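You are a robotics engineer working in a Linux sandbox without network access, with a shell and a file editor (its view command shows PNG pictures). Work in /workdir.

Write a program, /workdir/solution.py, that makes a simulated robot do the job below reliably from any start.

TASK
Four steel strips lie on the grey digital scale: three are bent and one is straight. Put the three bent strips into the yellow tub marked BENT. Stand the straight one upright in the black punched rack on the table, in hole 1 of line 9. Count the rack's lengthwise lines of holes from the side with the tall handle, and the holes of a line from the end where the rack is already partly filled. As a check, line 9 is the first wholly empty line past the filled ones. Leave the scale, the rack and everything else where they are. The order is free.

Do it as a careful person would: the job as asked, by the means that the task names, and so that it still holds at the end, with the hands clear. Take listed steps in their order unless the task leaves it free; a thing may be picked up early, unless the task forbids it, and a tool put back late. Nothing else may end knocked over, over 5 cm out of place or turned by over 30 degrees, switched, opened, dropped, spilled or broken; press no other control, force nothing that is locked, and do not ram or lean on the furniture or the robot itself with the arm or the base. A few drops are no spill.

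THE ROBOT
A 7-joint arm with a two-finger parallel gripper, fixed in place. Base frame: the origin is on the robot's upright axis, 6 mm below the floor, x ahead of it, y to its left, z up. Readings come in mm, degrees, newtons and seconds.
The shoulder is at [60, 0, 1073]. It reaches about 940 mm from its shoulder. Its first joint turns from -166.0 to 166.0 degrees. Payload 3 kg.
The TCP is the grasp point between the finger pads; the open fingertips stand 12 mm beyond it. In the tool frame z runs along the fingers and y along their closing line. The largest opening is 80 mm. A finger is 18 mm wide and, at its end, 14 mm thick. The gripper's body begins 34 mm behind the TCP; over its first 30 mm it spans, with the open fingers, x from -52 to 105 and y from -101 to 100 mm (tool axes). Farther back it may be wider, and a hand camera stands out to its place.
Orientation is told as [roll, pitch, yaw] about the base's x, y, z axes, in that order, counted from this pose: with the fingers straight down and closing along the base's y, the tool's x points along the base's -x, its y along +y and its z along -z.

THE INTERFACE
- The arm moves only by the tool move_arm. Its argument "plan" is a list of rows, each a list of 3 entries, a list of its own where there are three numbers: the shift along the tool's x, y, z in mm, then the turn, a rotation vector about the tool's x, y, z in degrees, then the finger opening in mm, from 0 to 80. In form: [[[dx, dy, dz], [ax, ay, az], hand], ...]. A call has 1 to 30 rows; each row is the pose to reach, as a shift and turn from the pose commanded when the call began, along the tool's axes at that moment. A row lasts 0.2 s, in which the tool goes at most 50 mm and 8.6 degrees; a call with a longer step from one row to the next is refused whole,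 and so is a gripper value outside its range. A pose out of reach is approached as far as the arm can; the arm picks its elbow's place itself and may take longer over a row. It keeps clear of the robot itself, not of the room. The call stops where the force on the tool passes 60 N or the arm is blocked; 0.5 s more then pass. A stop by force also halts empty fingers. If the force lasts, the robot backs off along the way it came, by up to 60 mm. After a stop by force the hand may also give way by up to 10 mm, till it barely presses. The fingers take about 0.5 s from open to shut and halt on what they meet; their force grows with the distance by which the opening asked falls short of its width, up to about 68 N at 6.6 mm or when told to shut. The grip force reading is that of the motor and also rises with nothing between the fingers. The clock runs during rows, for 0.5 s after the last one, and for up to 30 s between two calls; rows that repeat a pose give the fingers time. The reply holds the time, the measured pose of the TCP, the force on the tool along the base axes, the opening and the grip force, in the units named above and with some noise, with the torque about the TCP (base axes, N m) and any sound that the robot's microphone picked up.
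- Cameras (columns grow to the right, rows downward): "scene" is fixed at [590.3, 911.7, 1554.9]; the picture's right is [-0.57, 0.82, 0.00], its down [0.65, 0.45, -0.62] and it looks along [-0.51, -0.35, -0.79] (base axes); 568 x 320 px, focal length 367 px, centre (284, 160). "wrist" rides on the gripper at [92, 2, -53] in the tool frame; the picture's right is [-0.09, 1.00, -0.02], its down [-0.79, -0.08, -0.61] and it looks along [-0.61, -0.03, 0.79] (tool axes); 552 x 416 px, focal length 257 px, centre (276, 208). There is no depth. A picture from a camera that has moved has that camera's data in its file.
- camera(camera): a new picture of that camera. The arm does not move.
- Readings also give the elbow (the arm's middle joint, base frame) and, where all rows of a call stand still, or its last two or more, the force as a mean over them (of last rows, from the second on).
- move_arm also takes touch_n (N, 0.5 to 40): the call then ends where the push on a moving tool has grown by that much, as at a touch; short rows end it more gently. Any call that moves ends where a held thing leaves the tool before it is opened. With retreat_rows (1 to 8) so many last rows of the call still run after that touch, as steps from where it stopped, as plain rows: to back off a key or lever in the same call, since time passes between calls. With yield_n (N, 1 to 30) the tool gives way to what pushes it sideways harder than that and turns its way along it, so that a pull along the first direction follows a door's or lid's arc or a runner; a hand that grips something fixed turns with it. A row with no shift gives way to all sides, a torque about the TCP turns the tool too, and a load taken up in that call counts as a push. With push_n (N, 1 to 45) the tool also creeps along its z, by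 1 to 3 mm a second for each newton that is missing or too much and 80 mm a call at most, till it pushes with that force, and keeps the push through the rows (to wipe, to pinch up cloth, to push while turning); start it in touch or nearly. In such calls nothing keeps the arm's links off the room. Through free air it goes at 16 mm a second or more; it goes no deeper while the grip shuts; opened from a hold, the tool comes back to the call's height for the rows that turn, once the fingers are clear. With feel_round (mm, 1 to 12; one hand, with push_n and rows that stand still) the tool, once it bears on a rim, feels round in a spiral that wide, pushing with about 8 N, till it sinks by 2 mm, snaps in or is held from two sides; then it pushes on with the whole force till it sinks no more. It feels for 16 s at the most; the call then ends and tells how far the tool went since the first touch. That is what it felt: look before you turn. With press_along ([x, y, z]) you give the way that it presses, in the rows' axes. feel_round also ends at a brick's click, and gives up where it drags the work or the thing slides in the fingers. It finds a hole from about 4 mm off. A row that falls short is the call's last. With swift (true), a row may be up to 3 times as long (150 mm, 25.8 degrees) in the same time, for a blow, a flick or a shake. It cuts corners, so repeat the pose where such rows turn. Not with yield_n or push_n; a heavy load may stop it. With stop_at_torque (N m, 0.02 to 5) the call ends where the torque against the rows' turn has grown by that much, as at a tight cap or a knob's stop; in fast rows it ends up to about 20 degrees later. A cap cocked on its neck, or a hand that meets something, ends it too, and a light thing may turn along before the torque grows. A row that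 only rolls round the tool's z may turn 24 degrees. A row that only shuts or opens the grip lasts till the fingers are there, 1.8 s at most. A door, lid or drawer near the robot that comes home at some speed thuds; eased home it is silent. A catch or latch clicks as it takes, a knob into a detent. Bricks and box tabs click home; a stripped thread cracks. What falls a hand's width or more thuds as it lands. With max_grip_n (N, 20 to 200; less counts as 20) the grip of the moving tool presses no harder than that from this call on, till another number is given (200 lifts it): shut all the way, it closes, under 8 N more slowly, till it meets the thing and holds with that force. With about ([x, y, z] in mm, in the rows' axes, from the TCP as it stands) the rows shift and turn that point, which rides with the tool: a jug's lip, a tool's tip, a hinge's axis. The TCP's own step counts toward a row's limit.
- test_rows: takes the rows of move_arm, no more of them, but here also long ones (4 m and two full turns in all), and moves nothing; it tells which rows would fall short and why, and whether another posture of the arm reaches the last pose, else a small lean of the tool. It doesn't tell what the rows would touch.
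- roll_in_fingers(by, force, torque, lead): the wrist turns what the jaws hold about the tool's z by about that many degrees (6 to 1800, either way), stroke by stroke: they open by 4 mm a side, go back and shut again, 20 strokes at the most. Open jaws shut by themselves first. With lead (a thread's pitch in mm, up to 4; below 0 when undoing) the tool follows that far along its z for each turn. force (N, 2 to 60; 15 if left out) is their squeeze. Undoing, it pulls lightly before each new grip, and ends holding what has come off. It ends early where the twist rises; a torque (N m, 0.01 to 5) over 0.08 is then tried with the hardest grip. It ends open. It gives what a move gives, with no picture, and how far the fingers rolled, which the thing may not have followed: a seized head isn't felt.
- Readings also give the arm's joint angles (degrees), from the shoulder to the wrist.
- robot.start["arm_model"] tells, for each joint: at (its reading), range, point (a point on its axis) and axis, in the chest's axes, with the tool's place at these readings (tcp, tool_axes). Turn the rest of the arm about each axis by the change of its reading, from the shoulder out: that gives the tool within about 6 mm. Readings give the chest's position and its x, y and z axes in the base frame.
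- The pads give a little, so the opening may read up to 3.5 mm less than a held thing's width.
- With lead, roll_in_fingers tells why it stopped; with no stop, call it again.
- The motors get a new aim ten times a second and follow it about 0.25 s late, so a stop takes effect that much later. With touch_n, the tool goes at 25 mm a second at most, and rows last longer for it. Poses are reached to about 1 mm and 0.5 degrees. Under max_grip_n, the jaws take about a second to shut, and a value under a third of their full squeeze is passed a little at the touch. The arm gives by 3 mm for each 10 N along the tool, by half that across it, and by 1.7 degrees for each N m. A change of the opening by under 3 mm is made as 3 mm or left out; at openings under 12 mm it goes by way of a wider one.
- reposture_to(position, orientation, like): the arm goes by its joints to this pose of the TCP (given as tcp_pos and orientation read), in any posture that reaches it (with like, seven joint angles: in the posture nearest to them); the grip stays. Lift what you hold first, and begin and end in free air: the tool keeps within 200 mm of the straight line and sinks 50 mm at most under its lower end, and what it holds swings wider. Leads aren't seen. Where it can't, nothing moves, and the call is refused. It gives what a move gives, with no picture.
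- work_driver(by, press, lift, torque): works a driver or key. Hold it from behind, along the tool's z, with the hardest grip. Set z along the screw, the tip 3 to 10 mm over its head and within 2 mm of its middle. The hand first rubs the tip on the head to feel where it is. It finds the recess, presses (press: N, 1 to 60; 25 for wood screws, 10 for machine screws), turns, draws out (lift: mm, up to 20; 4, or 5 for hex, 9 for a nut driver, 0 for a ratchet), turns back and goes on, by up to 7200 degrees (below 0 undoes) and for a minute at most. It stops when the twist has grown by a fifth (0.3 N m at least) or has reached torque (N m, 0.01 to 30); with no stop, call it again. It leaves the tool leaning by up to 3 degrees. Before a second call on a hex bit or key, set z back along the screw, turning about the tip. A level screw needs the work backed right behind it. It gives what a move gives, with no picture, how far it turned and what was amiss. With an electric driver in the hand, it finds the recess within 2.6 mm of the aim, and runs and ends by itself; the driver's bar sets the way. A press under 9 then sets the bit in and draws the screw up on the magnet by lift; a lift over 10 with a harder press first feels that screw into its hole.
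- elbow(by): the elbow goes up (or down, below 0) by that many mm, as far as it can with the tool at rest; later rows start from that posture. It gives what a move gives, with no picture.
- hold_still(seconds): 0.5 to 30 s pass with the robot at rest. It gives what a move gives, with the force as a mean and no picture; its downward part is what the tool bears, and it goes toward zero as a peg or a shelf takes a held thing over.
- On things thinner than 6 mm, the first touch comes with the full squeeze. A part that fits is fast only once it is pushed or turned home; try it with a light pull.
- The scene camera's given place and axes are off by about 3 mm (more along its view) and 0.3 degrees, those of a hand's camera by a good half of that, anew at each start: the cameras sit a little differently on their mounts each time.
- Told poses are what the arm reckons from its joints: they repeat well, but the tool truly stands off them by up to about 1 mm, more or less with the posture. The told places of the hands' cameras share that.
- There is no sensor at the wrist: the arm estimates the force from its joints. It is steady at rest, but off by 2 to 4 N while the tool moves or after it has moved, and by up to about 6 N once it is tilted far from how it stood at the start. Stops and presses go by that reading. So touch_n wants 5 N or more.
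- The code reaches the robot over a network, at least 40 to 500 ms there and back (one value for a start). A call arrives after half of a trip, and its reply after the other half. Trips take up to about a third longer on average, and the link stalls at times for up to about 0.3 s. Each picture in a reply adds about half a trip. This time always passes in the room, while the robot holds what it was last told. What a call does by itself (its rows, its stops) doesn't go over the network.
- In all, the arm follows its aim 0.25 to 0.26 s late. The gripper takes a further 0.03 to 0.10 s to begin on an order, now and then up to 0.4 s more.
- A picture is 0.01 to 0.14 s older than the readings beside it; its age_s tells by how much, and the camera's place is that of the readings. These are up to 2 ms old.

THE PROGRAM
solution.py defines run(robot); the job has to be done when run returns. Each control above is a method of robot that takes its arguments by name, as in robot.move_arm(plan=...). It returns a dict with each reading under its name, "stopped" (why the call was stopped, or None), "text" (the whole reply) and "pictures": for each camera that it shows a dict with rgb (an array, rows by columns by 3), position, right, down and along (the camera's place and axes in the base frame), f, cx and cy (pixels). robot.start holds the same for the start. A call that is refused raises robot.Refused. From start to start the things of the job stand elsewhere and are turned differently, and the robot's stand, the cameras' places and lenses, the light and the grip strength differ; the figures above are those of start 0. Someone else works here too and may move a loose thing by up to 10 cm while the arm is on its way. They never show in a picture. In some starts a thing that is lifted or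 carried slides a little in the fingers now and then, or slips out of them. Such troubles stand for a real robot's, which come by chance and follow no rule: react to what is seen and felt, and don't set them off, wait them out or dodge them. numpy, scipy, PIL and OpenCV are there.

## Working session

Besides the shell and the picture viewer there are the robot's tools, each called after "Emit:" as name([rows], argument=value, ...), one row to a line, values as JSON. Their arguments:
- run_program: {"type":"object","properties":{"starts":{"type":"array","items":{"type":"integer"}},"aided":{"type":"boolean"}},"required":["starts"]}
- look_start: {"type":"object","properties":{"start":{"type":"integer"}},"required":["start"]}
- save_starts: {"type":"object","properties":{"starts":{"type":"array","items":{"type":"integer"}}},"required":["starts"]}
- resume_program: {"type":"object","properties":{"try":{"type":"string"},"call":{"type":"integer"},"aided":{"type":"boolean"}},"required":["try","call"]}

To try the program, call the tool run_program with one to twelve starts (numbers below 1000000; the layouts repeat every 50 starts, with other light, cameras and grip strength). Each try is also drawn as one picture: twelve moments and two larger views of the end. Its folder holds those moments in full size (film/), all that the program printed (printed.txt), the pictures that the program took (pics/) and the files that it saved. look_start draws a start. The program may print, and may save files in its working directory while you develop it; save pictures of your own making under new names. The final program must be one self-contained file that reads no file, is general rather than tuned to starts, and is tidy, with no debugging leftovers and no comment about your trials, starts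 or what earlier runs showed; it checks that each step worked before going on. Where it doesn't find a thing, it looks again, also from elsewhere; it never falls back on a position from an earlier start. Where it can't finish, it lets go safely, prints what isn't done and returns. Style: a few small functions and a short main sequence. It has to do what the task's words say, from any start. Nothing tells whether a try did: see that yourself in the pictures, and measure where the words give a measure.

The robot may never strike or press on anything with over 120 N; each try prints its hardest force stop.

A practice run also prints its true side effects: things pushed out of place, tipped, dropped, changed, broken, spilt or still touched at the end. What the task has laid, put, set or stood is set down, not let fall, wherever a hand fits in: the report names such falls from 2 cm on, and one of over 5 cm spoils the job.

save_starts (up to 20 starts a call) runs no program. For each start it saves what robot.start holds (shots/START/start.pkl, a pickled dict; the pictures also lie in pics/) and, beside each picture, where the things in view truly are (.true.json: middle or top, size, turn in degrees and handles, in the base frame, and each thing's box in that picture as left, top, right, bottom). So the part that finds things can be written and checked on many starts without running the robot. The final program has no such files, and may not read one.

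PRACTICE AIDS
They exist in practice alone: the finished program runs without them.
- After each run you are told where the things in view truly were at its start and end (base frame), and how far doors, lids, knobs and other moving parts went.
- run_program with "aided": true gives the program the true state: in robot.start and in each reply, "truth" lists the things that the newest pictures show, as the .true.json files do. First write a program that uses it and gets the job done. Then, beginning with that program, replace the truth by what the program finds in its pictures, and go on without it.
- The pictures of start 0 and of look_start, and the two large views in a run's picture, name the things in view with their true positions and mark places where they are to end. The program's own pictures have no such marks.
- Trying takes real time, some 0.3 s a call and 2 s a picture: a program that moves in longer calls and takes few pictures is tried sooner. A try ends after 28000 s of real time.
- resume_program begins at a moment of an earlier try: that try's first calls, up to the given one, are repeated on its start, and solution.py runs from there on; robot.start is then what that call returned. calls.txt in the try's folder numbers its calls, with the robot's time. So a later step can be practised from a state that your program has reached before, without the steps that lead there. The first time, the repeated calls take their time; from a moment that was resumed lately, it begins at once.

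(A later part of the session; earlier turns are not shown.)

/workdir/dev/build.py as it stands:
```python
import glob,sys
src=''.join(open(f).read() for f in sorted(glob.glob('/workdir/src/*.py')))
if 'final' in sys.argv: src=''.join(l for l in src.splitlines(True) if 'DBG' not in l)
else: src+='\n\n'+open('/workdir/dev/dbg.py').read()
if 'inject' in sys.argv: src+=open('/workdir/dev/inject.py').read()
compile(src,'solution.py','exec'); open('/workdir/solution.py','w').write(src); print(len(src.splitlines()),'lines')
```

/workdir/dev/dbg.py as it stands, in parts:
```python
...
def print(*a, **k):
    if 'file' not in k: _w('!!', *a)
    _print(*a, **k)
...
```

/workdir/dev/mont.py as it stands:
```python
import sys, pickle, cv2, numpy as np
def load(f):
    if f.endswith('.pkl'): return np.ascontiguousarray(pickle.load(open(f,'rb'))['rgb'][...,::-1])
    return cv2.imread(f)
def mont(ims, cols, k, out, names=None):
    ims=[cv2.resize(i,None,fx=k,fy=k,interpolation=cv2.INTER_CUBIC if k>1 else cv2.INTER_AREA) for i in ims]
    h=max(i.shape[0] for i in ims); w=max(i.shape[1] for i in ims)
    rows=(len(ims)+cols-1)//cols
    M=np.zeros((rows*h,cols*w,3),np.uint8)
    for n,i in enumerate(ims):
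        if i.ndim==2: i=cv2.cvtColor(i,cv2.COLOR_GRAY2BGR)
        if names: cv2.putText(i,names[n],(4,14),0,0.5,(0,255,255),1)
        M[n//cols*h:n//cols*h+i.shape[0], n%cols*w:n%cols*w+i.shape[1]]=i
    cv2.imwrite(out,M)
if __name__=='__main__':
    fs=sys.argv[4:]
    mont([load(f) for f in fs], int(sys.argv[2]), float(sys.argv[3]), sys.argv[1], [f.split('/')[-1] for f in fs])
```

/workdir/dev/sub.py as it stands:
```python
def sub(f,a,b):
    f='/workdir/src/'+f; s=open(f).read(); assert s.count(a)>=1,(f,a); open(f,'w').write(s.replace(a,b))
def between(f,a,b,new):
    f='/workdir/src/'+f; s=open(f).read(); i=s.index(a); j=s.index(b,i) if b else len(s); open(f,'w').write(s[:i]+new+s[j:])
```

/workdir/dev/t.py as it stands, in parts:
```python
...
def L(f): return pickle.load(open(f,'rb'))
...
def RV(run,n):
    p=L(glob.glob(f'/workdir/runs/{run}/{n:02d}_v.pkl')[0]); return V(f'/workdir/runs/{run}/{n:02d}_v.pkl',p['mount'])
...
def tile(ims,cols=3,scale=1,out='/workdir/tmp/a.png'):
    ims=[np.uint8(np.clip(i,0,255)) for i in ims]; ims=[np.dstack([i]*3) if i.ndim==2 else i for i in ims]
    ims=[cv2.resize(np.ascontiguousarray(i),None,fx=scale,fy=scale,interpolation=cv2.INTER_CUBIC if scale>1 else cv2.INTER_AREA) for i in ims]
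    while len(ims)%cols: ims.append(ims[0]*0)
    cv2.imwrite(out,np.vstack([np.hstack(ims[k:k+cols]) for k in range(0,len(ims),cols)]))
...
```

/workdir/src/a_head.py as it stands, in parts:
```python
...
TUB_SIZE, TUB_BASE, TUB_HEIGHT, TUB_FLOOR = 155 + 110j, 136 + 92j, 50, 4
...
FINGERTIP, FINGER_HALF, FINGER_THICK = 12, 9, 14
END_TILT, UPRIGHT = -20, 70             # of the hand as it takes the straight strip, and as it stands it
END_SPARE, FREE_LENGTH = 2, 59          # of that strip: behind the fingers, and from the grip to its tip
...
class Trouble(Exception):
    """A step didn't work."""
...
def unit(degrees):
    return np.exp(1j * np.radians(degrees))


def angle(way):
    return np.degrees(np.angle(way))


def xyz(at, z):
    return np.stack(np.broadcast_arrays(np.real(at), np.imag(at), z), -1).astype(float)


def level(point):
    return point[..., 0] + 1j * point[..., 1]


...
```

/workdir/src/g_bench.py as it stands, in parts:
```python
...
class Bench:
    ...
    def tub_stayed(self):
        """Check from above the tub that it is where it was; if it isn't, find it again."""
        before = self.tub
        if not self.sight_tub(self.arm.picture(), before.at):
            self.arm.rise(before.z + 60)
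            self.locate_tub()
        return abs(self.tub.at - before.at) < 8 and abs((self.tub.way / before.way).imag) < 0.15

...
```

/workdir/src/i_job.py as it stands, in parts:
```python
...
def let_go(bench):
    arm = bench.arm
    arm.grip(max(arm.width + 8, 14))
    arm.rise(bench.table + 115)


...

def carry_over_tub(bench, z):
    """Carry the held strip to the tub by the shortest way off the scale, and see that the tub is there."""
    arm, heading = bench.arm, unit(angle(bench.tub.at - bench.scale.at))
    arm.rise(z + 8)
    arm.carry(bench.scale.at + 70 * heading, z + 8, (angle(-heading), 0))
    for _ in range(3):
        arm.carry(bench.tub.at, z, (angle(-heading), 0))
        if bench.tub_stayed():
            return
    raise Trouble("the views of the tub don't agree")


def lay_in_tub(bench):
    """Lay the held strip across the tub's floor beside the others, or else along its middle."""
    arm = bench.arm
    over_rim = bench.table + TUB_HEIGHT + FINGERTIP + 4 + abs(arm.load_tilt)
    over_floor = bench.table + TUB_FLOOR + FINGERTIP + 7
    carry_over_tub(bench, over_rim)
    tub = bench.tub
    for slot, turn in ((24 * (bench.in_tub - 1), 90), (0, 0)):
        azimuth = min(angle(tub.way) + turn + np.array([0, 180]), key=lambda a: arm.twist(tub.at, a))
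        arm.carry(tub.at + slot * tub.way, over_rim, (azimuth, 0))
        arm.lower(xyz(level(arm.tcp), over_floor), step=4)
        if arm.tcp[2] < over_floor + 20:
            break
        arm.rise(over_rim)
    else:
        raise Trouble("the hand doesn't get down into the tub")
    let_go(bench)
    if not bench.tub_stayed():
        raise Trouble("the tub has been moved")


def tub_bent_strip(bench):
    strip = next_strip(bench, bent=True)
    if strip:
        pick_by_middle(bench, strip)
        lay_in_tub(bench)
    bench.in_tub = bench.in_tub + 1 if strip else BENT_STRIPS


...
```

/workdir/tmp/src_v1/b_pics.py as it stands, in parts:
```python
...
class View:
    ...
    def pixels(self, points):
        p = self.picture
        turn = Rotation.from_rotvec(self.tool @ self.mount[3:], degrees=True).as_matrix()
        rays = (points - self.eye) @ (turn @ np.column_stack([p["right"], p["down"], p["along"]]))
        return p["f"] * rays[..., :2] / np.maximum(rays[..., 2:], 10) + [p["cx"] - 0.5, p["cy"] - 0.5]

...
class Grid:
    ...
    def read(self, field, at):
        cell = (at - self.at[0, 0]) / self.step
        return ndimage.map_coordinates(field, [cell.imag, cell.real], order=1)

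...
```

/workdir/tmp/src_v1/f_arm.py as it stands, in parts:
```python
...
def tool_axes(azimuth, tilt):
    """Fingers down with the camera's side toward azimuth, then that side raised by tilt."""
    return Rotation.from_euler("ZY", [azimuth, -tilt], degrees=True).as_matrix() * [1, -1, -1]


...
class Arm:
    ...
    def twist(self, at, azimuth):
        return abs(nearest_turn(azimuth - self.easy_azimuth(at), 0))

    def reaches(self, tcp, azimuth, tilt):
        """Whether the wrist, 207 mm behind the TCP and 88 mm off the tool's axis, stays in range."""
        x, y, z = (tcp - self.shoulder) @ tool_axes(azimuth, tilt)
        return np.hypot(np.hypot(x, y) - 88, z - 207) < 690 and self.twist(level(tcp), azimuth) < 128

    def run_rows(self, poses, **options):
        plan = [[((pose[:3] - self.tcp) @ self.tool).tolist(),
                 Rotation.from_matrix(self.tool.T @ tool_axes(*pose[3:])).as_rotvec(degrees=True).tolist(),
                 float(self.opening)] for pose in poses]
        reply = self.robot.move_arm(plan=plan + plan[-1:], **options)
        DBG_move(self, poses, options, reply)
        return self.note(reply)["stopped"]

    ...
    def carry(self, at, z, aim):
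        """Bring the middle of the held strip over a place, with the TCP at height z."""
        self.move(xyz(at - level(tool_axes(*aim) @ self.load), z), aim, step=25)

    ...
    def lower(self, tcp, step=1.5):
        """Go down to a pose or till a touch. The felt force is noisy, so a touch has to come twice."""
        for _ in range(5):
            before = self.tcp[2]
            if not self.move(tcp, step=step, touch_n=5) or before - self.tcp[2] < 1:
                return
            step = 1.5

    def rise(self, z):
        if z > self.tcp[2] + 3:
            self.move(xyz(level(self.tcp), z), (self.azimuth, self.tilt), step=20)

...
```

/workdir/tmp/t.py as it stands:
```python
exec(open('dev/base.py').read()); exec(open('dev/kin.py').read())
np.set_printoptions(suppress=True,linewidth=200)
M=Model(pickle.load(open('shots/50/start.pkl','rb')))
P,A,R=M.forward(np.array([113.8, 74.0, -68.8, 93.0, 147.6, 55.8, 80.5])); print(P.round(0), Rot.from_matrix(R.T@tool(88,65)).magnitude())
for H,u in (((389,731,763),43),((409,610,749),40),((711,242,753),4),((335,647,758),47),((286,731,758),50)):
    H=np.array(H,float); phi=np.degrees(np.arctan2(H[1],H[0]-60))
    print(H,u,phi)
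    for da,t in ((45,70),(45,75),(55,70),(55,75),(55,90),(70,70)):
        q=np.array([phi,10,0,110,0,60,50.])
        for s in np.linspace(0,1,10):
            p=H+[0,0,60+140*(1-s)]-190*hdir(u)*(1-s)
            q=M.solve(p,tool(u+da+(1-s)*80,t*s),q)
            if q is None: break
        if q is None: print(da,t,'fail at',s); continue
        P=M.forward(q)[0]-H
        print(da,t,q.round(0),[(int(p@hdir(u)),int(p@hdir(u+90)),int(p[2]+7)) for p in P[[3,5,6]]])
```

```bash
cd /workdir && python3 - <<'E'
exec(open('dev/sub.py').read())
between('f_arm.py','    def reaches(','    def run_rows','''    def stretch(self, tcp, azimuth=0, tilt=0):
        """From the shoulder to the wrist, which is 207 mm behind the TCP and 88 mm off the tool's axis."""
        x, y, z = (tcp - self.shoulder) @ tool_axes(azimuth, tilt)
        return np.hypot(np.hypot(x, y) - 88, z - 207)

    def reaches(self, tcp, azimuth, tilt):
        return self.stretch(tcp, azimuth, tilt) < EASY_STRETCH and self.twist(level(tcp), azimuth) < 128

''')
sub('a_head.py','END_TILT, UPRIGHT =','EASY_STRETCH, MOST_STRETCH = 690, 705   # of the arm, from the shoulder to the wrist\nEND_TILT, UPRIGHT =')
between('i_job.py','def carry_over_tub','def tub_bent_strip','''def carry_over_tub(bench, z):
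    """Carry the held strip to the tub by the shortest way off the scale, and see that the tub is there."""
    arm, heading = bench.arm, unit(angle(bench.tub.at - bench.scale.at))
    arm.rise(z + 8)
    arm.carry(bench.scale.at + 70 * heading, z + 8, (angle(-heading), 0))
    for _ in range(3):
        too_far = max(arm.stretch(xyz(bench.tub.at, z)) - EASY_STRETCH, 0)
        arm.carry(bench.tub.at - too_far * unit(angle(bench.tub.at)), z, (angle(-heading), 0))
        if bench.tub_stayed():
            return
    raise Trouble("the views of the tub don't agree")


def tub_places(bench, z):
    """Places and azimuths for the next strip in the tub, best first: across it beside the others."""
    arm, tub = bench.arm, bench.tub
    places = [(tub.at + slot * tub.way,
               min(angle(tub.way) + turn + np.array([0, 180]), key=lambda azimuth: arm.twist(tub.at, azimuth)))
              for slot, turn in ((24 * (bench.in_tub - 1), 90), (0, 0), (-24, 90), (24, 90))]
    return sorted(places, key=lambda place: max(arm.stretch(xyz(place[0], z)), MOST_STRETCH))


def lay_in_tub(bench):
    arm = bench.arm
    over_rim = bench.table + TUB_HEIGHT + FINGERTIP + 4 + abs(arm.load_tilt)
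    over_floor = bench.table + TUB_FLOOR + FINGERTIP + 7
    carry_over_tub(bench, over_rim)
    for at, azimuth in tub_places(bench, over_floor):
        arm.carry(at, over_rim, (azimuth, 0))
        arm.lower(xyz(level(arm.tcp), over_floor), step=4)
        if arm.tcp[2] < over_floor + 20:
            break
        arm.rise(over_rim)
    else:
        raise Trouble("the hand doesn't get down into the tub")
    let_go(bench)
    if not bench.tub_stayed():
        raise Trouble("the tub has been moved")


''')
E
TAIL=3 dev/mk.sh 0 "18 tub" "0 tub" 40; python3 dev/build.py
```

```text
1071 lines
== 0: unreachable 0
end 3 True (389.1+731.1j) 805.8 touch 0.01|touch 0.0|touch 0.0|touch 0.05|depth 0.0 0.0 41.74 25
0 t 181 tub [True, True, True, False] hole 0.2
== 18 tub: unreachable 0
end 3 True (346.1+738.1j) 801.9 touch 0.08|touch 0.0|touch 0.0|touch 0.05|depth 0.0 0.0 43.06 25
18 t 190 tub [False, True, True, False] hole 0.1
== 0 tub: unreachable 73
end 3 True (389.1+731j) 805.9 touch 0.11|touch 0.0|touch 0.0|touch 0.05|depth 0.0 0.0 41.93 26
0 t 200 tub [True, False, True, False] hole 0.1
== 40: unreachable 0
end 3 True (335.2+647.1j) 800.8 touch -0.1|touch 0.0|touch 0.0|touch -3.45|depth 0.0 0.0 42.41 24
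40 t 172 tub [True, True, True, False] hole 0.2
1071 lines
```

Emit:
run_program(starts=[1,2])

```text
start 1: the program ran to its end; ended at 233 s after 122 calls; force stops 0; side effects: none; picture: runs/016_start1/film.png
truly, at the start (base frame, mm): fallen strip middle [561.0, 211.0, 775.0], turned 55.0 degrees; next free hole in row nine top [770.0, 240.0, 763.0], turned 2.0 degrees; bent strip middle [628.0, 162.0, 775.0], turned -169.0 degrees; reject tub middle [564.0, 437.0, 781.0], turned 3.0 degrees; bent strip middle [593.0, 276.0, 775.0], turned 96.0 degrees; bent strip middle [501.0, 240.0, 775.0], turned -105.0 degrees; digital scale tare button middle [518.0, 332.0, 775.0], slid to -0.0 (shut 0.0, open 2.0); digital scale middle [575.0, 247.0, 765.0], turned -179.0 degrees; steel strip middle [705.0, 322.0, 769.0], turned 127.0 degrees; steel strip middle [699.0, 341.0, 759.0], turned 134.0 degrees; steel strip middle [697.0, 304.0, 761.0], turned 125.0 degrees; steel strip middle [710.0, 309.0, 767.0], turned 146.0 degrees; steel strip middle [699.0, 296.0, 757.0], turned 122.0 degrees; steel strip middle [717.0, 335.0, 770.0], turned 132.0 degrees; steel strip middle [714.0, 340.0, 764.0], turned 133.0 degrees; steel strip middle [703.0, 301.0, 758.0], turned 136.0 degrees
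truly, at the end (base frame, mm): fallen strip middle [769.0, 240.0, 795.0], turned 41.0 degrees; next free hole in row nine top [770.0, 240.0, 763.0], turned 2.0 degrees; reject tub middle [564.0, 437.0, 781.0], turned 3.0 degrees; steel strip middle [790.0, 251.0, 795.0], turned -145.0 degrees; steel strip middle [784.0, 259.0, 795.0], turned -30.0 degrees; steel strip middle [804.0, 250.0, 795.0], turned -30.0 degrees; steel strip middle [770.0, 261.0, 795.0], turned -87.0 degrees; steel strip middle [794.0, 261.0, 795.0], turned 150.0 degrees; steel strip middle [774.0, 268.0, 795.0], turned -144.0 degrees; steel strip middle [788.0, 271.0, 795.0], turned -88.0 degrees; steel strip middle [809.0, 260.0, 795.0], turned 150.0 degrees; steel strip middle [816.0, 252.0, 795.0], turned 36.0 degrees; steel strip middle [803.0, 270.0, 795.0], turned -30.0 degrees; steel strip middle [768.0, 278.0, 795.0], turned -143.0 degrees; steel strip middle [781.0, 281.0, 795.0], turned 92.0 degrees; steel strip middle [819.0, 261.0, 795.0], turned 36.0 degrees
truly, parts that move: digital scale tare button slides from 0 (shut) to 2 (open) mm: -0 at the start, -0 to -0 on the way, -0 at the end
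end 3 True (770.9+238.7j) 806.4 touch -0.89|touch 0.4|touch -0.3|touch -0.55|depth 0.0 0.0 -0.0|depth -3.0 0.0 42.96 339

start 2: the program ran to its end; ended at 558 s after 283 calls; force stops 0; side effects: none; picture: runs/016_start2/film.png
truly, at the start (base frame, mm): fallen strip middle [259.0, 602.0, 767.0], turned -35.0 degrees; next free hole in row nine top [387.0, 679.0, 755.0], turned 43.0 degrees; bent strip middle [277.0, 550.0, 767.0], turned -128.0 degrees; reject tub middle [93.0, 711.0, 773.0], turned 51.0 degrees; bent strip middle [179.0, 518.0, 767.0], turned -92.0 degrees; bent strip middle [266.0, 645.0, 767.0], turned 166.0 degrees; digital scale tare button middle [131.0, 592.0, 767.0], slid to -0.0 (shut 0.0, open 2.0)
truly, at the end (base frame, mm): next free hole in row nine top [388.0, 679.0, 755.0], turned 43.0 degrees; reject tub middle [93.0, 711.0, 773.0], turned 51.0 degrees; steel strip middle [396.0, 700.0, 787.0], turned -150.0 degrees; steel strip middle [384.0, 702.0, 787.0], turned 143.0 degrees; steel strip middle [373.0, 694.0, 787.0], turned -46.0 degrees; steel strip middle [392.0, 710.0, 787.0], turned -169.0 degrees; steel strip middle [406.0, 708.0, 787.0], turned 10.0 degrees; steel strip middle [372.0, 703.0, 787.0], turned -105.0 degrees; steel strip middle [381.0, 714.0, 787.0], turned -47.0 degrees; steel strip middle [404.0, 720.0, 787.0], turned -169.0 degrees; steel strip middle [393.0, 722.0, 787.0], turned 11.0 degrees; steel strip middle [414.0, 718.0, 787.0], turned 76.0 degrees; steel strip middle [361.0, 706.0, 787.0], turned -103.0 degrees; steel strip middle [369.0, 717.0, 787.0], turned 133.0 degrees; steel strip middle [379.0, 726.0, 787.0], turned 134.0 degrees; steel strip middle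 [411.0, 726.0, 787.0], turned 76.0 degrees
truly, parts that move: digital scale tare button slides from 0 (shut) to 2 (open) mm: -0 at the start, -0 to -0 on the way, -0 at the end
A step didn't work: no bent strip is found that can be taken.
A step didn't work: the strip slipped out of the fingers.
A step didn't work: the strip slipped out of the fingers.
A step didn't work: the strip slipped out of the fingers.
A step didn't work: no straight strip is found that can be taken.
A step didn't work: no straight strip is found that can be taken.
A step didn't work: no straight strip is found that can be taken.
A step didn't work: no straight strip is found that can be taken.
A step didn't work: no straight strip is found that can be taken.
Not done: the straight strip isn't known to stand in hole 1 of line 9.
end 3 False (388.1+679.1j) 797.6 touch 1.3|touch 0.3|touch -0.2|touch 0.05|touch -0.25|depth 0.0 0.0 -2.5|depth -3.0 0.0 -2.21|depth 3.0 0.0 -2.49|depth 0.0 1.8 -2.0|depth 0.0 -1.8 -2.0|depth -6.0 0.0 -0.52|depth -3.0 1.8 -0.31|depth -3.0 -1.8 1.29|depth 6.0 0.0 0.53|touch 1.52|touch -0.05 931
```

```bash
cd /workdir && grep -v "^go" runs/016_start2/log.txt | grep -v "  rack [0-9]\|  tub [0-9]\|  scale [0-9]\|tub at" | cut -c1-150 | awk '/^snap/{printf "s%s ",$2;next}{print}' | head -82
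```

```text
s0    scale at 228.13 562.57 40.72 765.85
s1    adjust 0.1 -0.1 -0.0 0.0 0.0 -0.01 0.02 -0.0 -0.0 0.0 0.0
   rack at 387.73 679.22 42.81 796.68
s2    adjust 0.22 -0.11 0.1 -0.12 0.01 0.02 -0.08 0.0 0.03 0.0 -0.16
   rack at 388.18 679.23 42.75 796.36
s3    adjust 0.13 -0.09 0.38 -0.34 0.01 0.01 -0.08 -0.0 0.01 -0.08 0.17
   rack at 387.77 679.07 42.78 797.0
s4    adjust 0.17 -0.18 0.42 -0.65 -0.19 -0.04 -0.1 -0.03 -0.06 -0.07 0.07
   rack at 387.92 678.82 42.82 797.2
s5 s6 s7 s8    strips S0.72@259+602j B0.62@173+520j B0.62@275+552j B0.35@271+646j
   grasp 5.05 0.0 174.18 519.86 -92.08 0.0 20.0
s9    hover 0.47 0.85
   touch 1.3
   grip 0.0 8.5 174.5 520.2 778.5
s10    grip 16.5 16.5 74.2 689.4 771.7
s11 s12 s13 s14    strips S0.77@259+602j B0.59@273+551j S0.28@264+644j
   grasp 6.17 0.0 273.52 550.79 -129.22 0.0 20.0
s15    hover 0.52 0.58
   touch 0.3
   grip 0.0 6.2 274.0 550.7 778.8
s16    grip 14.2 14.3 90.1 710.6 771.2
s17 s18 s19 s20    strips S0.70@259+602j S0.28@265+644j
s21 s22 s23    strips
   strips
   strips B0.58@88+711j B0.56@73+689j
   strips
!! A step didn't work: no bent strip is found that can be taken.
s24 s25 s26    strips S0.73@259+602j B0.31@266+649j
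s27 s28 s29    strips
   strips
   strips B0.57@87+713j B0.59@73+689j
   strips
   grasp 6.01 0.0 265.94 647.92 345.97 0.0 20.0
s30    hover 0.25 2.32
   touch -0.2
   grip 0.0 7.0 266.0 648.3 778.6
s31    grip 15.0 15.0 107.7 735.4 771.4
s32 s33 s34 s35    strips S0.73@259+604j
   grasp 7.5 0.0 284.06 586.7 -34.49 -20.0 20.0
s36    hover 0.69 1.7
   touch 0.05
   grip 0.0 4.2 279.5 588.9 781.1
!! A step didn't work: the strip slipped out of the fingers.
   grip 14.0 14.0 244.6 573.1 832.6
s37 s38 s39    strips S0.84@263+590j
   grasp 7.5 0.0 242.97 567.43 -130.7 -20.0 20.0
s40    hover 0.69 0.67
   touch -0.25
   grip 0.0 4.2 245.7 570.7 780.7
s41    adjust 0.11 -0.16 0.39 -0.76 -0.86 -0.06 -0.09 -0.05 -0.18 -0.08 0.11
   rack at 387.98 678.86 42.85 798.08
s42    adjust 0.17 -0.11 0.45 -0.88 -0.98 -0.08 -0.09 -0.06 0.15 -0.12 -0.27
   rack at 388.1 679.11 42.86 797.58 44.0 5.7 -0.0 11.91
   depth 0.0 0.0 -2.5
   depth -3.0 0.0 -2.21
   depth 3.0 0.0 -2.49
   depth 0.0 1.8 -2.0
   depth 0.0 -1.8 -2.0
   depth -6.0 0.0 -0.52
   depth -3.0 1.8 -0.31
   depth -3.0 -1.8 1.29
   depth 6.0 0.0 0.53
!! A step didn't work: the strip slipped out of the fingers.
   grip 14.0 14.0 385.8 666.0 839.6
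s43 s44 s45    strips
s46 s47 s48    strips
   strips S0.43@391+685j
   strips
   strips S0.22@314+601j
   grasp 5.17 0.0 388.19 654.9 -95.75 -20.0 20.0
   grasp 7.39 2.17 388.6 658.88 -95.75 0.0 20.0
s49    hover 0.59 2.78
   touch 1.52
   grip 0.0 4.4 388.5 659.2 811.2
   grip 14.0 14.4 210.6 550.2 782.8
s50 s51 s52    strips S0.86@230+565j
   grasp 7.5 0.0 253.56 584.18 38.67 -20.0 20.0
s53    hover 0.96 0.74
   touch -0.05
   grip 0.0 4.2 250.8 582.5 780.9
!! A step didn't work: the strip slipped out of the fingers.
   grip 14.0 14.0 283.1 573.9 871.8
```

View /workdir/runs/016_start2/film.png

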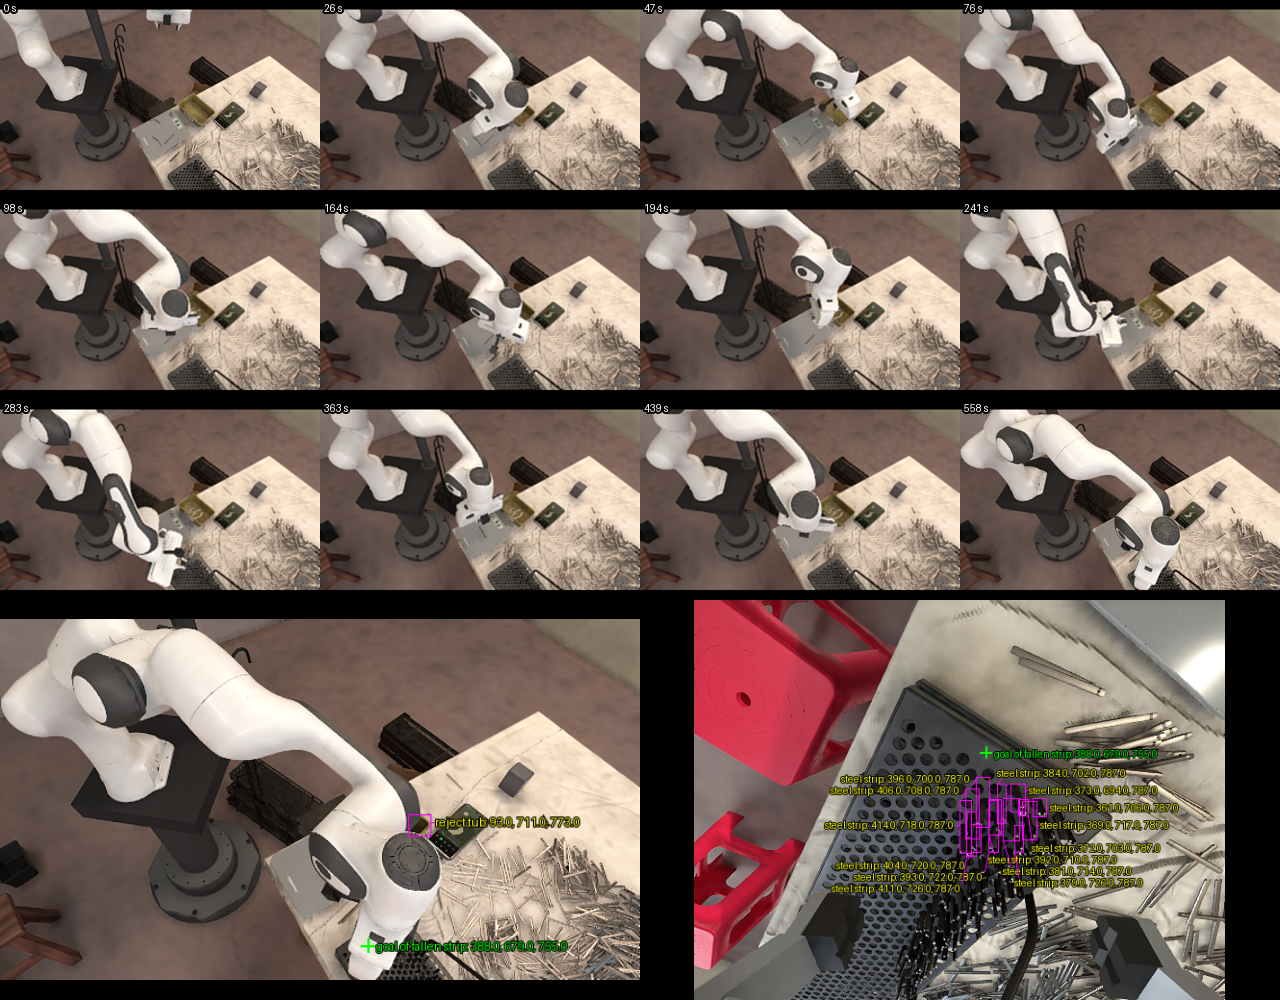

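```bash
cd /workdir && grep -B5 "slipped" runs/016_start2/log.txt | cut -c1-210; grep -A7 "snap 40" runs/016_start2/log.txt | tail -1;  grep -B6 "snap 41" runs/016_start2/log.txt | cut -c1-150; python3 - <<'E'
exec(open('/workdir/dev/t.py').read())
r='016_start2'
tile([RV(r,n).rgb[...,::-1] for n in (20,41,42,54,57)]+[RV('016_start1',len(glob.glob('/workdir/runs/016_start1/*_v.pkl'))-4).rgb[...,::-1]],3,1)
E
```

```text
go [280.5, 589.2, 777.5, 325.5, -20.0] 3 T err [-0.1, 0.2, 3.5] F [0.9, -1.1, 0.7] w 19.8 q [60, 39, 7, 109, 30, 32, -106] t 205.1 stopped in row 3: the force on the tool changed by as much a
   touch 0.05
   grip 0.0 4.2 279.5 588.9 781.1
go [279.5, 588.9, 826.6, 325.8, -20.1] 3  err [0.2, 0.0, -0.2] F [1.0, -0.9, -0.1] w 4.2 q [60, 34, 7, 111, 28, 36, -103] t 207.9 
go [229.7, 565.6, 836.6, 173.3, 0.0] 21  err [15.0, 7.7, -4.0] F [1.4, 1.0, -0.5] w 0.0 q [106, 34, -33, 119, 28, 30, 15] t 211.3 stopped in row 15: the held thing left the tool; the command
!! A step didn't work: the strip slipped out of the fingers.
--
go [386.1, 666.3, 857.9, 81.2, 76.0] 1  err [-0.6, -0.3, -0.3] F [0.7, 0.2, 0.1] w 4.2 q [79, 44, -19, 104, 154, 49, 27] t 295.9 
go [386.1, 666.1, 861.4, 81.2, 61.0] 3  err [0.3, -0.3, 1.4] F [0.3, 0.4, -1.7] w 4.2 q [79, 42, -18, 98, 138, 29, 41] t 297.3 
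go [386.1, 666.1, 849.4, 81.2, 61.0] 9 T err [0.8, 0.3, 3.5] F [0.6, 1.3, 1.2] w 4.2 q [79, 44, -18, 98, 139, 30, 41] t 299.7 stopped in row 9: the force on the tool changed by as much a
go [386.1, 666.1, 849.4, 81.2, 61.0] 3 T err [0.2, 0.5, 2.5] F [2.0, 2.6, 5.2] w 4.2 q [79, 44, -18, 98, 140, 30, 40] t 301.1 
go [386.1, 666.1, 812.4, 81.2, 61.0] 20 T err [-0.3, -0.2, 27.1] F [0.8, 0.4, 0.6] w 0.0 q [79, 45, -18, 97, 140, 30, 40] t 302.5 stopped in row 5: the held thing left the tool; the commande
!! A step didn't work: the strip slipped out of the fingers.
--
go [250.8, 582.5, 826.6, 398.5, -19.8] 3  err [0.0, -0.2, -0.1] F [-0.2, -1.3, -2.5] w 4.2 q [60, 39, 10, 97, 4, 61, -152] t 385.5 
go [236.1, 570.6, 833.7, 238.7, -5.7] 22  err [0.6, 0.5, -0.1] F [1.1, 0.2, -0.1] w 4.2 q [100, 31, -26, 120, 24, 28, -2] t 390.7 
go [230.0, 565.7, 836.6, 173.3, 0.0] 9  err [-0.7, -0.4, 0.0] F [-0.8, -0.1, -0.4] w 4.2 q [113, 35, -40, 117, 35, 40, 57] t 393.3 
go [230.0, 565.7, 869.6, 113.3, 70.0] 13  err [0.6, -0.2, 0.6] F [0.5, -0.1, 0.5] w 4.2 q [83, 26, -20, 131, 122, 61, 27] t 396.7 
go [344.0, 585.3, 875.6, 91.3, 70.0] 5  err [-61.0, -10.9, -3.8] F [-1.4, -0.7, 1.3] w 0.0 q [82, 28, -22, 127, 128, 58, 29] t 397.6 stopped in row 3: the held thing left the tool; the commande
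!! A step didn't work: the strip slipped out of the fingers.
go [245.7, 570.7, 826.6, 229.3, -20.1] 3  err [-0.4, -0.3, 0.0] F [0.2, 0.7, 0.5] w 4.2 q [105, 33, -28, 127, 29, 8, 5] t 235.4 
   touch -0.25
   grip 0.0 4.2 245.7 570.7 780.7
go [245.7, 570.7, 826.6, 229.3, -20.1] 3  err [-0.4, -0.3, 0.0] F [0.2, 0.7, 0.5] w 4.2 q [105, 33, -28, 127, 29, 8, 5] t 235.4 
go [229.7, 565.5, 836.6, 173.3, 0.0] 8  err [-0.1, -0.2, -0.1] F [0.8, 1.1, -1.5] w 4.2 q [116, 37, -43, 116, 38, 41, 55] t 237.8 
go [229.7, 565.5, 870.6, 113.3, 70.0] 13  err [0.6, 0.8, -0.2] F [0.4, -1.3, 0.3] w 4.2 q [87, 27, -25, 131, 122, 64, 29] t 241.2 
go [343.7, 585.0, 876.6, 91.2, 70.0] 5  err [0.3, -0.7, 0.4] F [1.1, 0.4, 1.3] w 4.2 q [84, 31, -26, 123, 138, 54, 31] t 243.0 
snap 41 332
```

View /workdir/tmp/a.png

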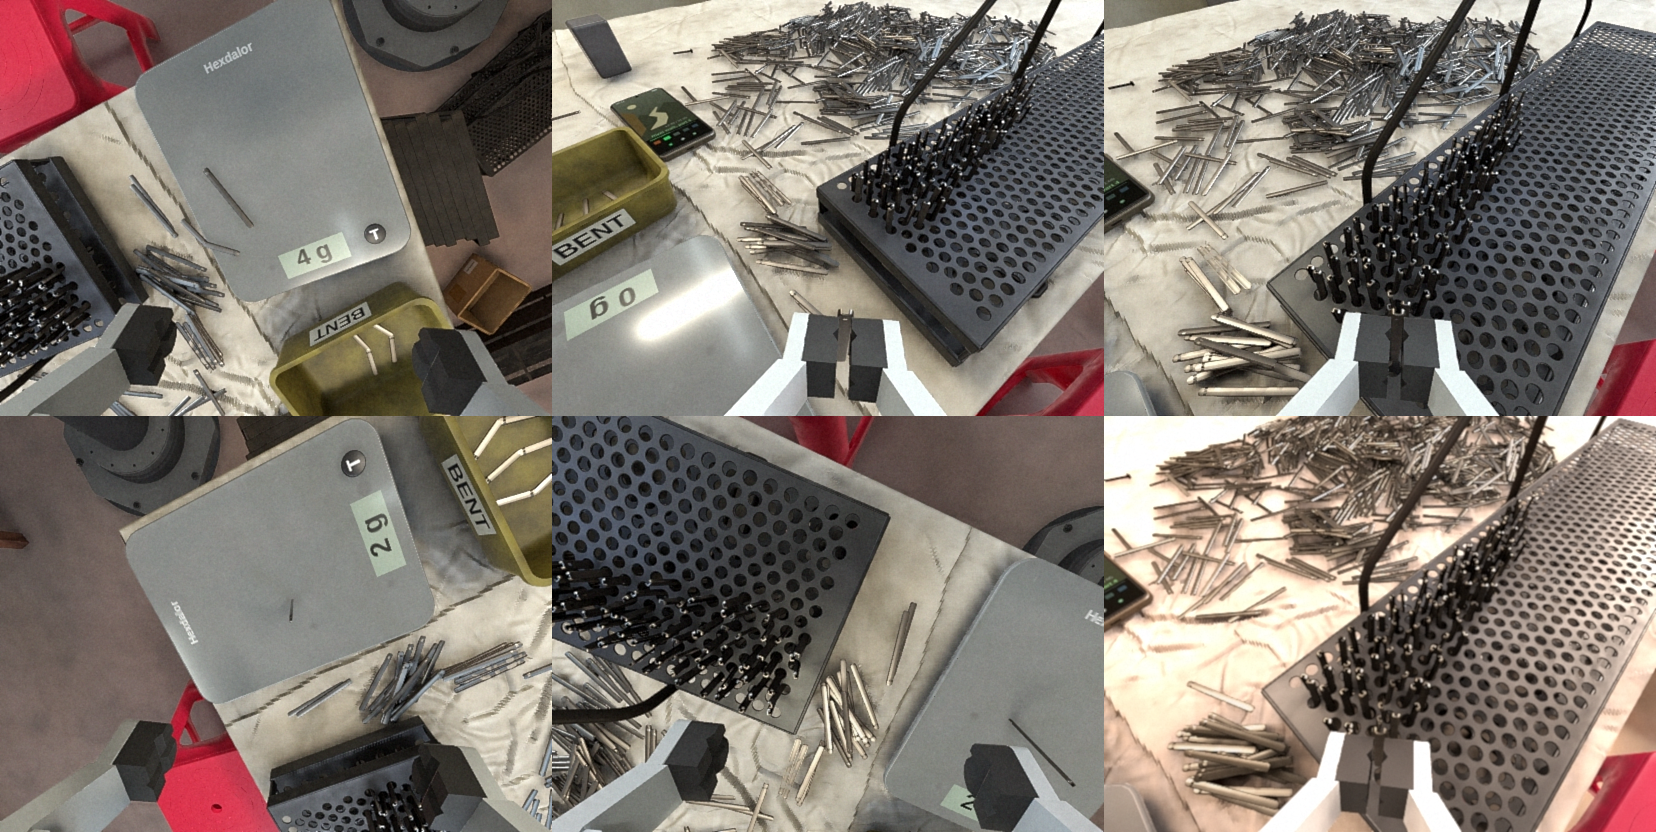

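```bash
cd /workdir && cat >> dev/t.py <<'E'
def uprights(pattern='0*'):
    """(run, snap) of pictures taken with a strip held upright."""
    for d in sorted(glob.glob('/workdir/runs/'+pattern)):
        for f in sorted(glob.glob(d+'/*_v.pkl')):
            p=L(f)
            if p['R'][2,0]>0.8 and 2<p['width']<6: yield d.split('/')[-1],int(f.split('/')[-1][:-6]),p
E
cat > tmp/q.py <<'E'
exec(open('/workdir/dev/t.py').read())
ims=[]
for run,n,p in uprights():
    v=RV(run,n); R=p['R']; d=np.array([-np.cos(np.radians(20)),0,np.sin(np.radians(20))]); g=np.array([5.7,0,11.9])
    px=v.pixels(p['tcp']+np.array([g-5*d,g+59*d])@R.T); c=np.round(px[1]).astype(int)
    im=cv2.resize(v.rgb[c[1]-55:c[1]+55,c[0]-20:c[0]+20,::-1],None,fx=3,fy=3,interpolation=cv2.INTER_CUBIC)
    im=np.pad(im,((0,330-im.shape[0]),(0,0),(0,0)))
    def mark(q,col,x0):
        y=int((q[1]-c[1]+55+.5)*3); cv2.line(im,(x0,y),(x0+20,y),col,1)
    for q in px: mark(q,(0,0,255),0)
    T=[t for t in p['truth'] or [] if t['name']=='fallen strip']
    cv2.putText(im,run[9:]+' '+str(n),(2,325),0,.45,(0,255,255))
    print(run,n,((v.eye-p['tcp'])@R).round(1),p['width'],c,[(((t['centre']-p['tcp'])@R).round(1).tolist(),t['tilt']) for t in T])
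    ims.append(im)
tile(ims,13,1)
E
python3 tmp/q.py
```

```text
009_start0 28 [ 90.8   2.2 -53. ] 3.5 [289 306] [([-19.4, 0.2, 21.3], 90)]
009_start0 29 [ 90.8   2.3 -53.1] 3.5 [289 306] [([-19.3, 0.1, 21.1], 90)]
009_start27 28 [ 83.1   6.7 -53.8] 3.6 [291 333] [([-20.4, 0.8, 21.8], 90)]
009_start27 29 [ 83.3   6.2 -53.9] 3.6 [292 332] [([-19.9, -0.5, 21.6], 90)]
009_start59 83 [ 90.1  -6.5 -51.8] 3.8 [287 375] [([-18.1, 0.0, 22.6], 93)]
009_start59 84 [ 90.1  -6.3 -51.7] 3.8 [286 375] [([-18.0, 0.6, 23.3], 93)]
010_start104 32 [ 84.   -3.8 -51.5] 3.7 [291 330] [([-14.5, -1.0, 20.6], 90)]
010_start104 33 [ 84.6  -3.6 -52.4] 3.7 [290 329] [([-14.2, -1.5, 19.6], 90)]
010_start109 28 [ 82.5  -4.4 -49.5] 3.6 [294 330] [([-19.3, -0.0, 23.6], 93)]
010_start109 29 [ 82.6  -4.6 -50.3] 3.6 [294 328] [([-18.3, 0.2, 24.4], 93)]
010_start118 28 [ 93.2  -0.6 -50.5] 3.8 [265 348] [([-16.9, 0.7, 23.4], 92)]
010_start118 29 [ 92.7  -0.5 -52.5] 3.8 [265 344] [([-16.8, 0.9, 23.0], 93)]
010_start127 28 [ 89.    1.5 -54.6] 3.9 [293 325] [([-20.0, 0.1, 22.7], 91)]
010_start127 29 [ 88.2   1.2 -52.5] 3.9 [294 327] [([-20.4, -0.7, 22.7], 91)]
010_start140 28 [ 90.3   1.2 -52.2] 4.1 [261 342] [([-20.9, -0.0, 20.7], 91)]
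010_start140 29 [ 90.2   1.4 -51.9] 4.1 [261 342] [([-21.6, -0.3, 20.2], 91)]
010_start147 28 [ 90.4  -2.4 -53.5] 3.8 [293 319] [([-18.9, 0.2, 21.3], 90)]
010_start147 29 [ 90.1  -2.2 -53.7] 3.8 [293 318] [([-18.9, 0.8, 21.0], 90)]
010_start150 28 [ 94.1   4.  -55.2] 3.8 [262 349] [([-18.8, -0.0, 21.6], 90)]
010_start150 29 [ 94.    4.1 -56.4] 3.8 [261 347] [([-18.9, -0.3, 21.8], 90)]
010_start154 32 [ 87.   -5.1 -53.7] 3.5 [277 308] [([-18.9, 0.8, 21.4], 90)]
010_start154 33 [ 87.1  -5.3 -54.3] 3.5 [278 307] [([-19.2, 0.1, 22.0], 90)]
011_start109 76 [ 82.6  -4.8 -50.8] 3.6 [295 327] [([-18.9, -0.4, 24.0], 92)]
011_start147 81 [ 90.5  -2.2 -54.6] 3.8 [293 317] [([-20.3, 0.5, 21.6], 90)]
011_start150 80 [ 94.1   3.7 -56.5] 3.8 [262 346] [([-20.0, -0.5, 21.7], 90)]
016_start1 31 [ 90.9   2.7 -50.2] 3.5 [275 355] []
016_start1 32 [ 90.8   2.7 -49.9] 3.5 [276 355] []
016_start2 41 [ 81.7  -2.  -51. ] 4.2 [288 359] []
016_start2 42 [ 81.5  -1.9 -50.1] 4.2 [288 361] []
```

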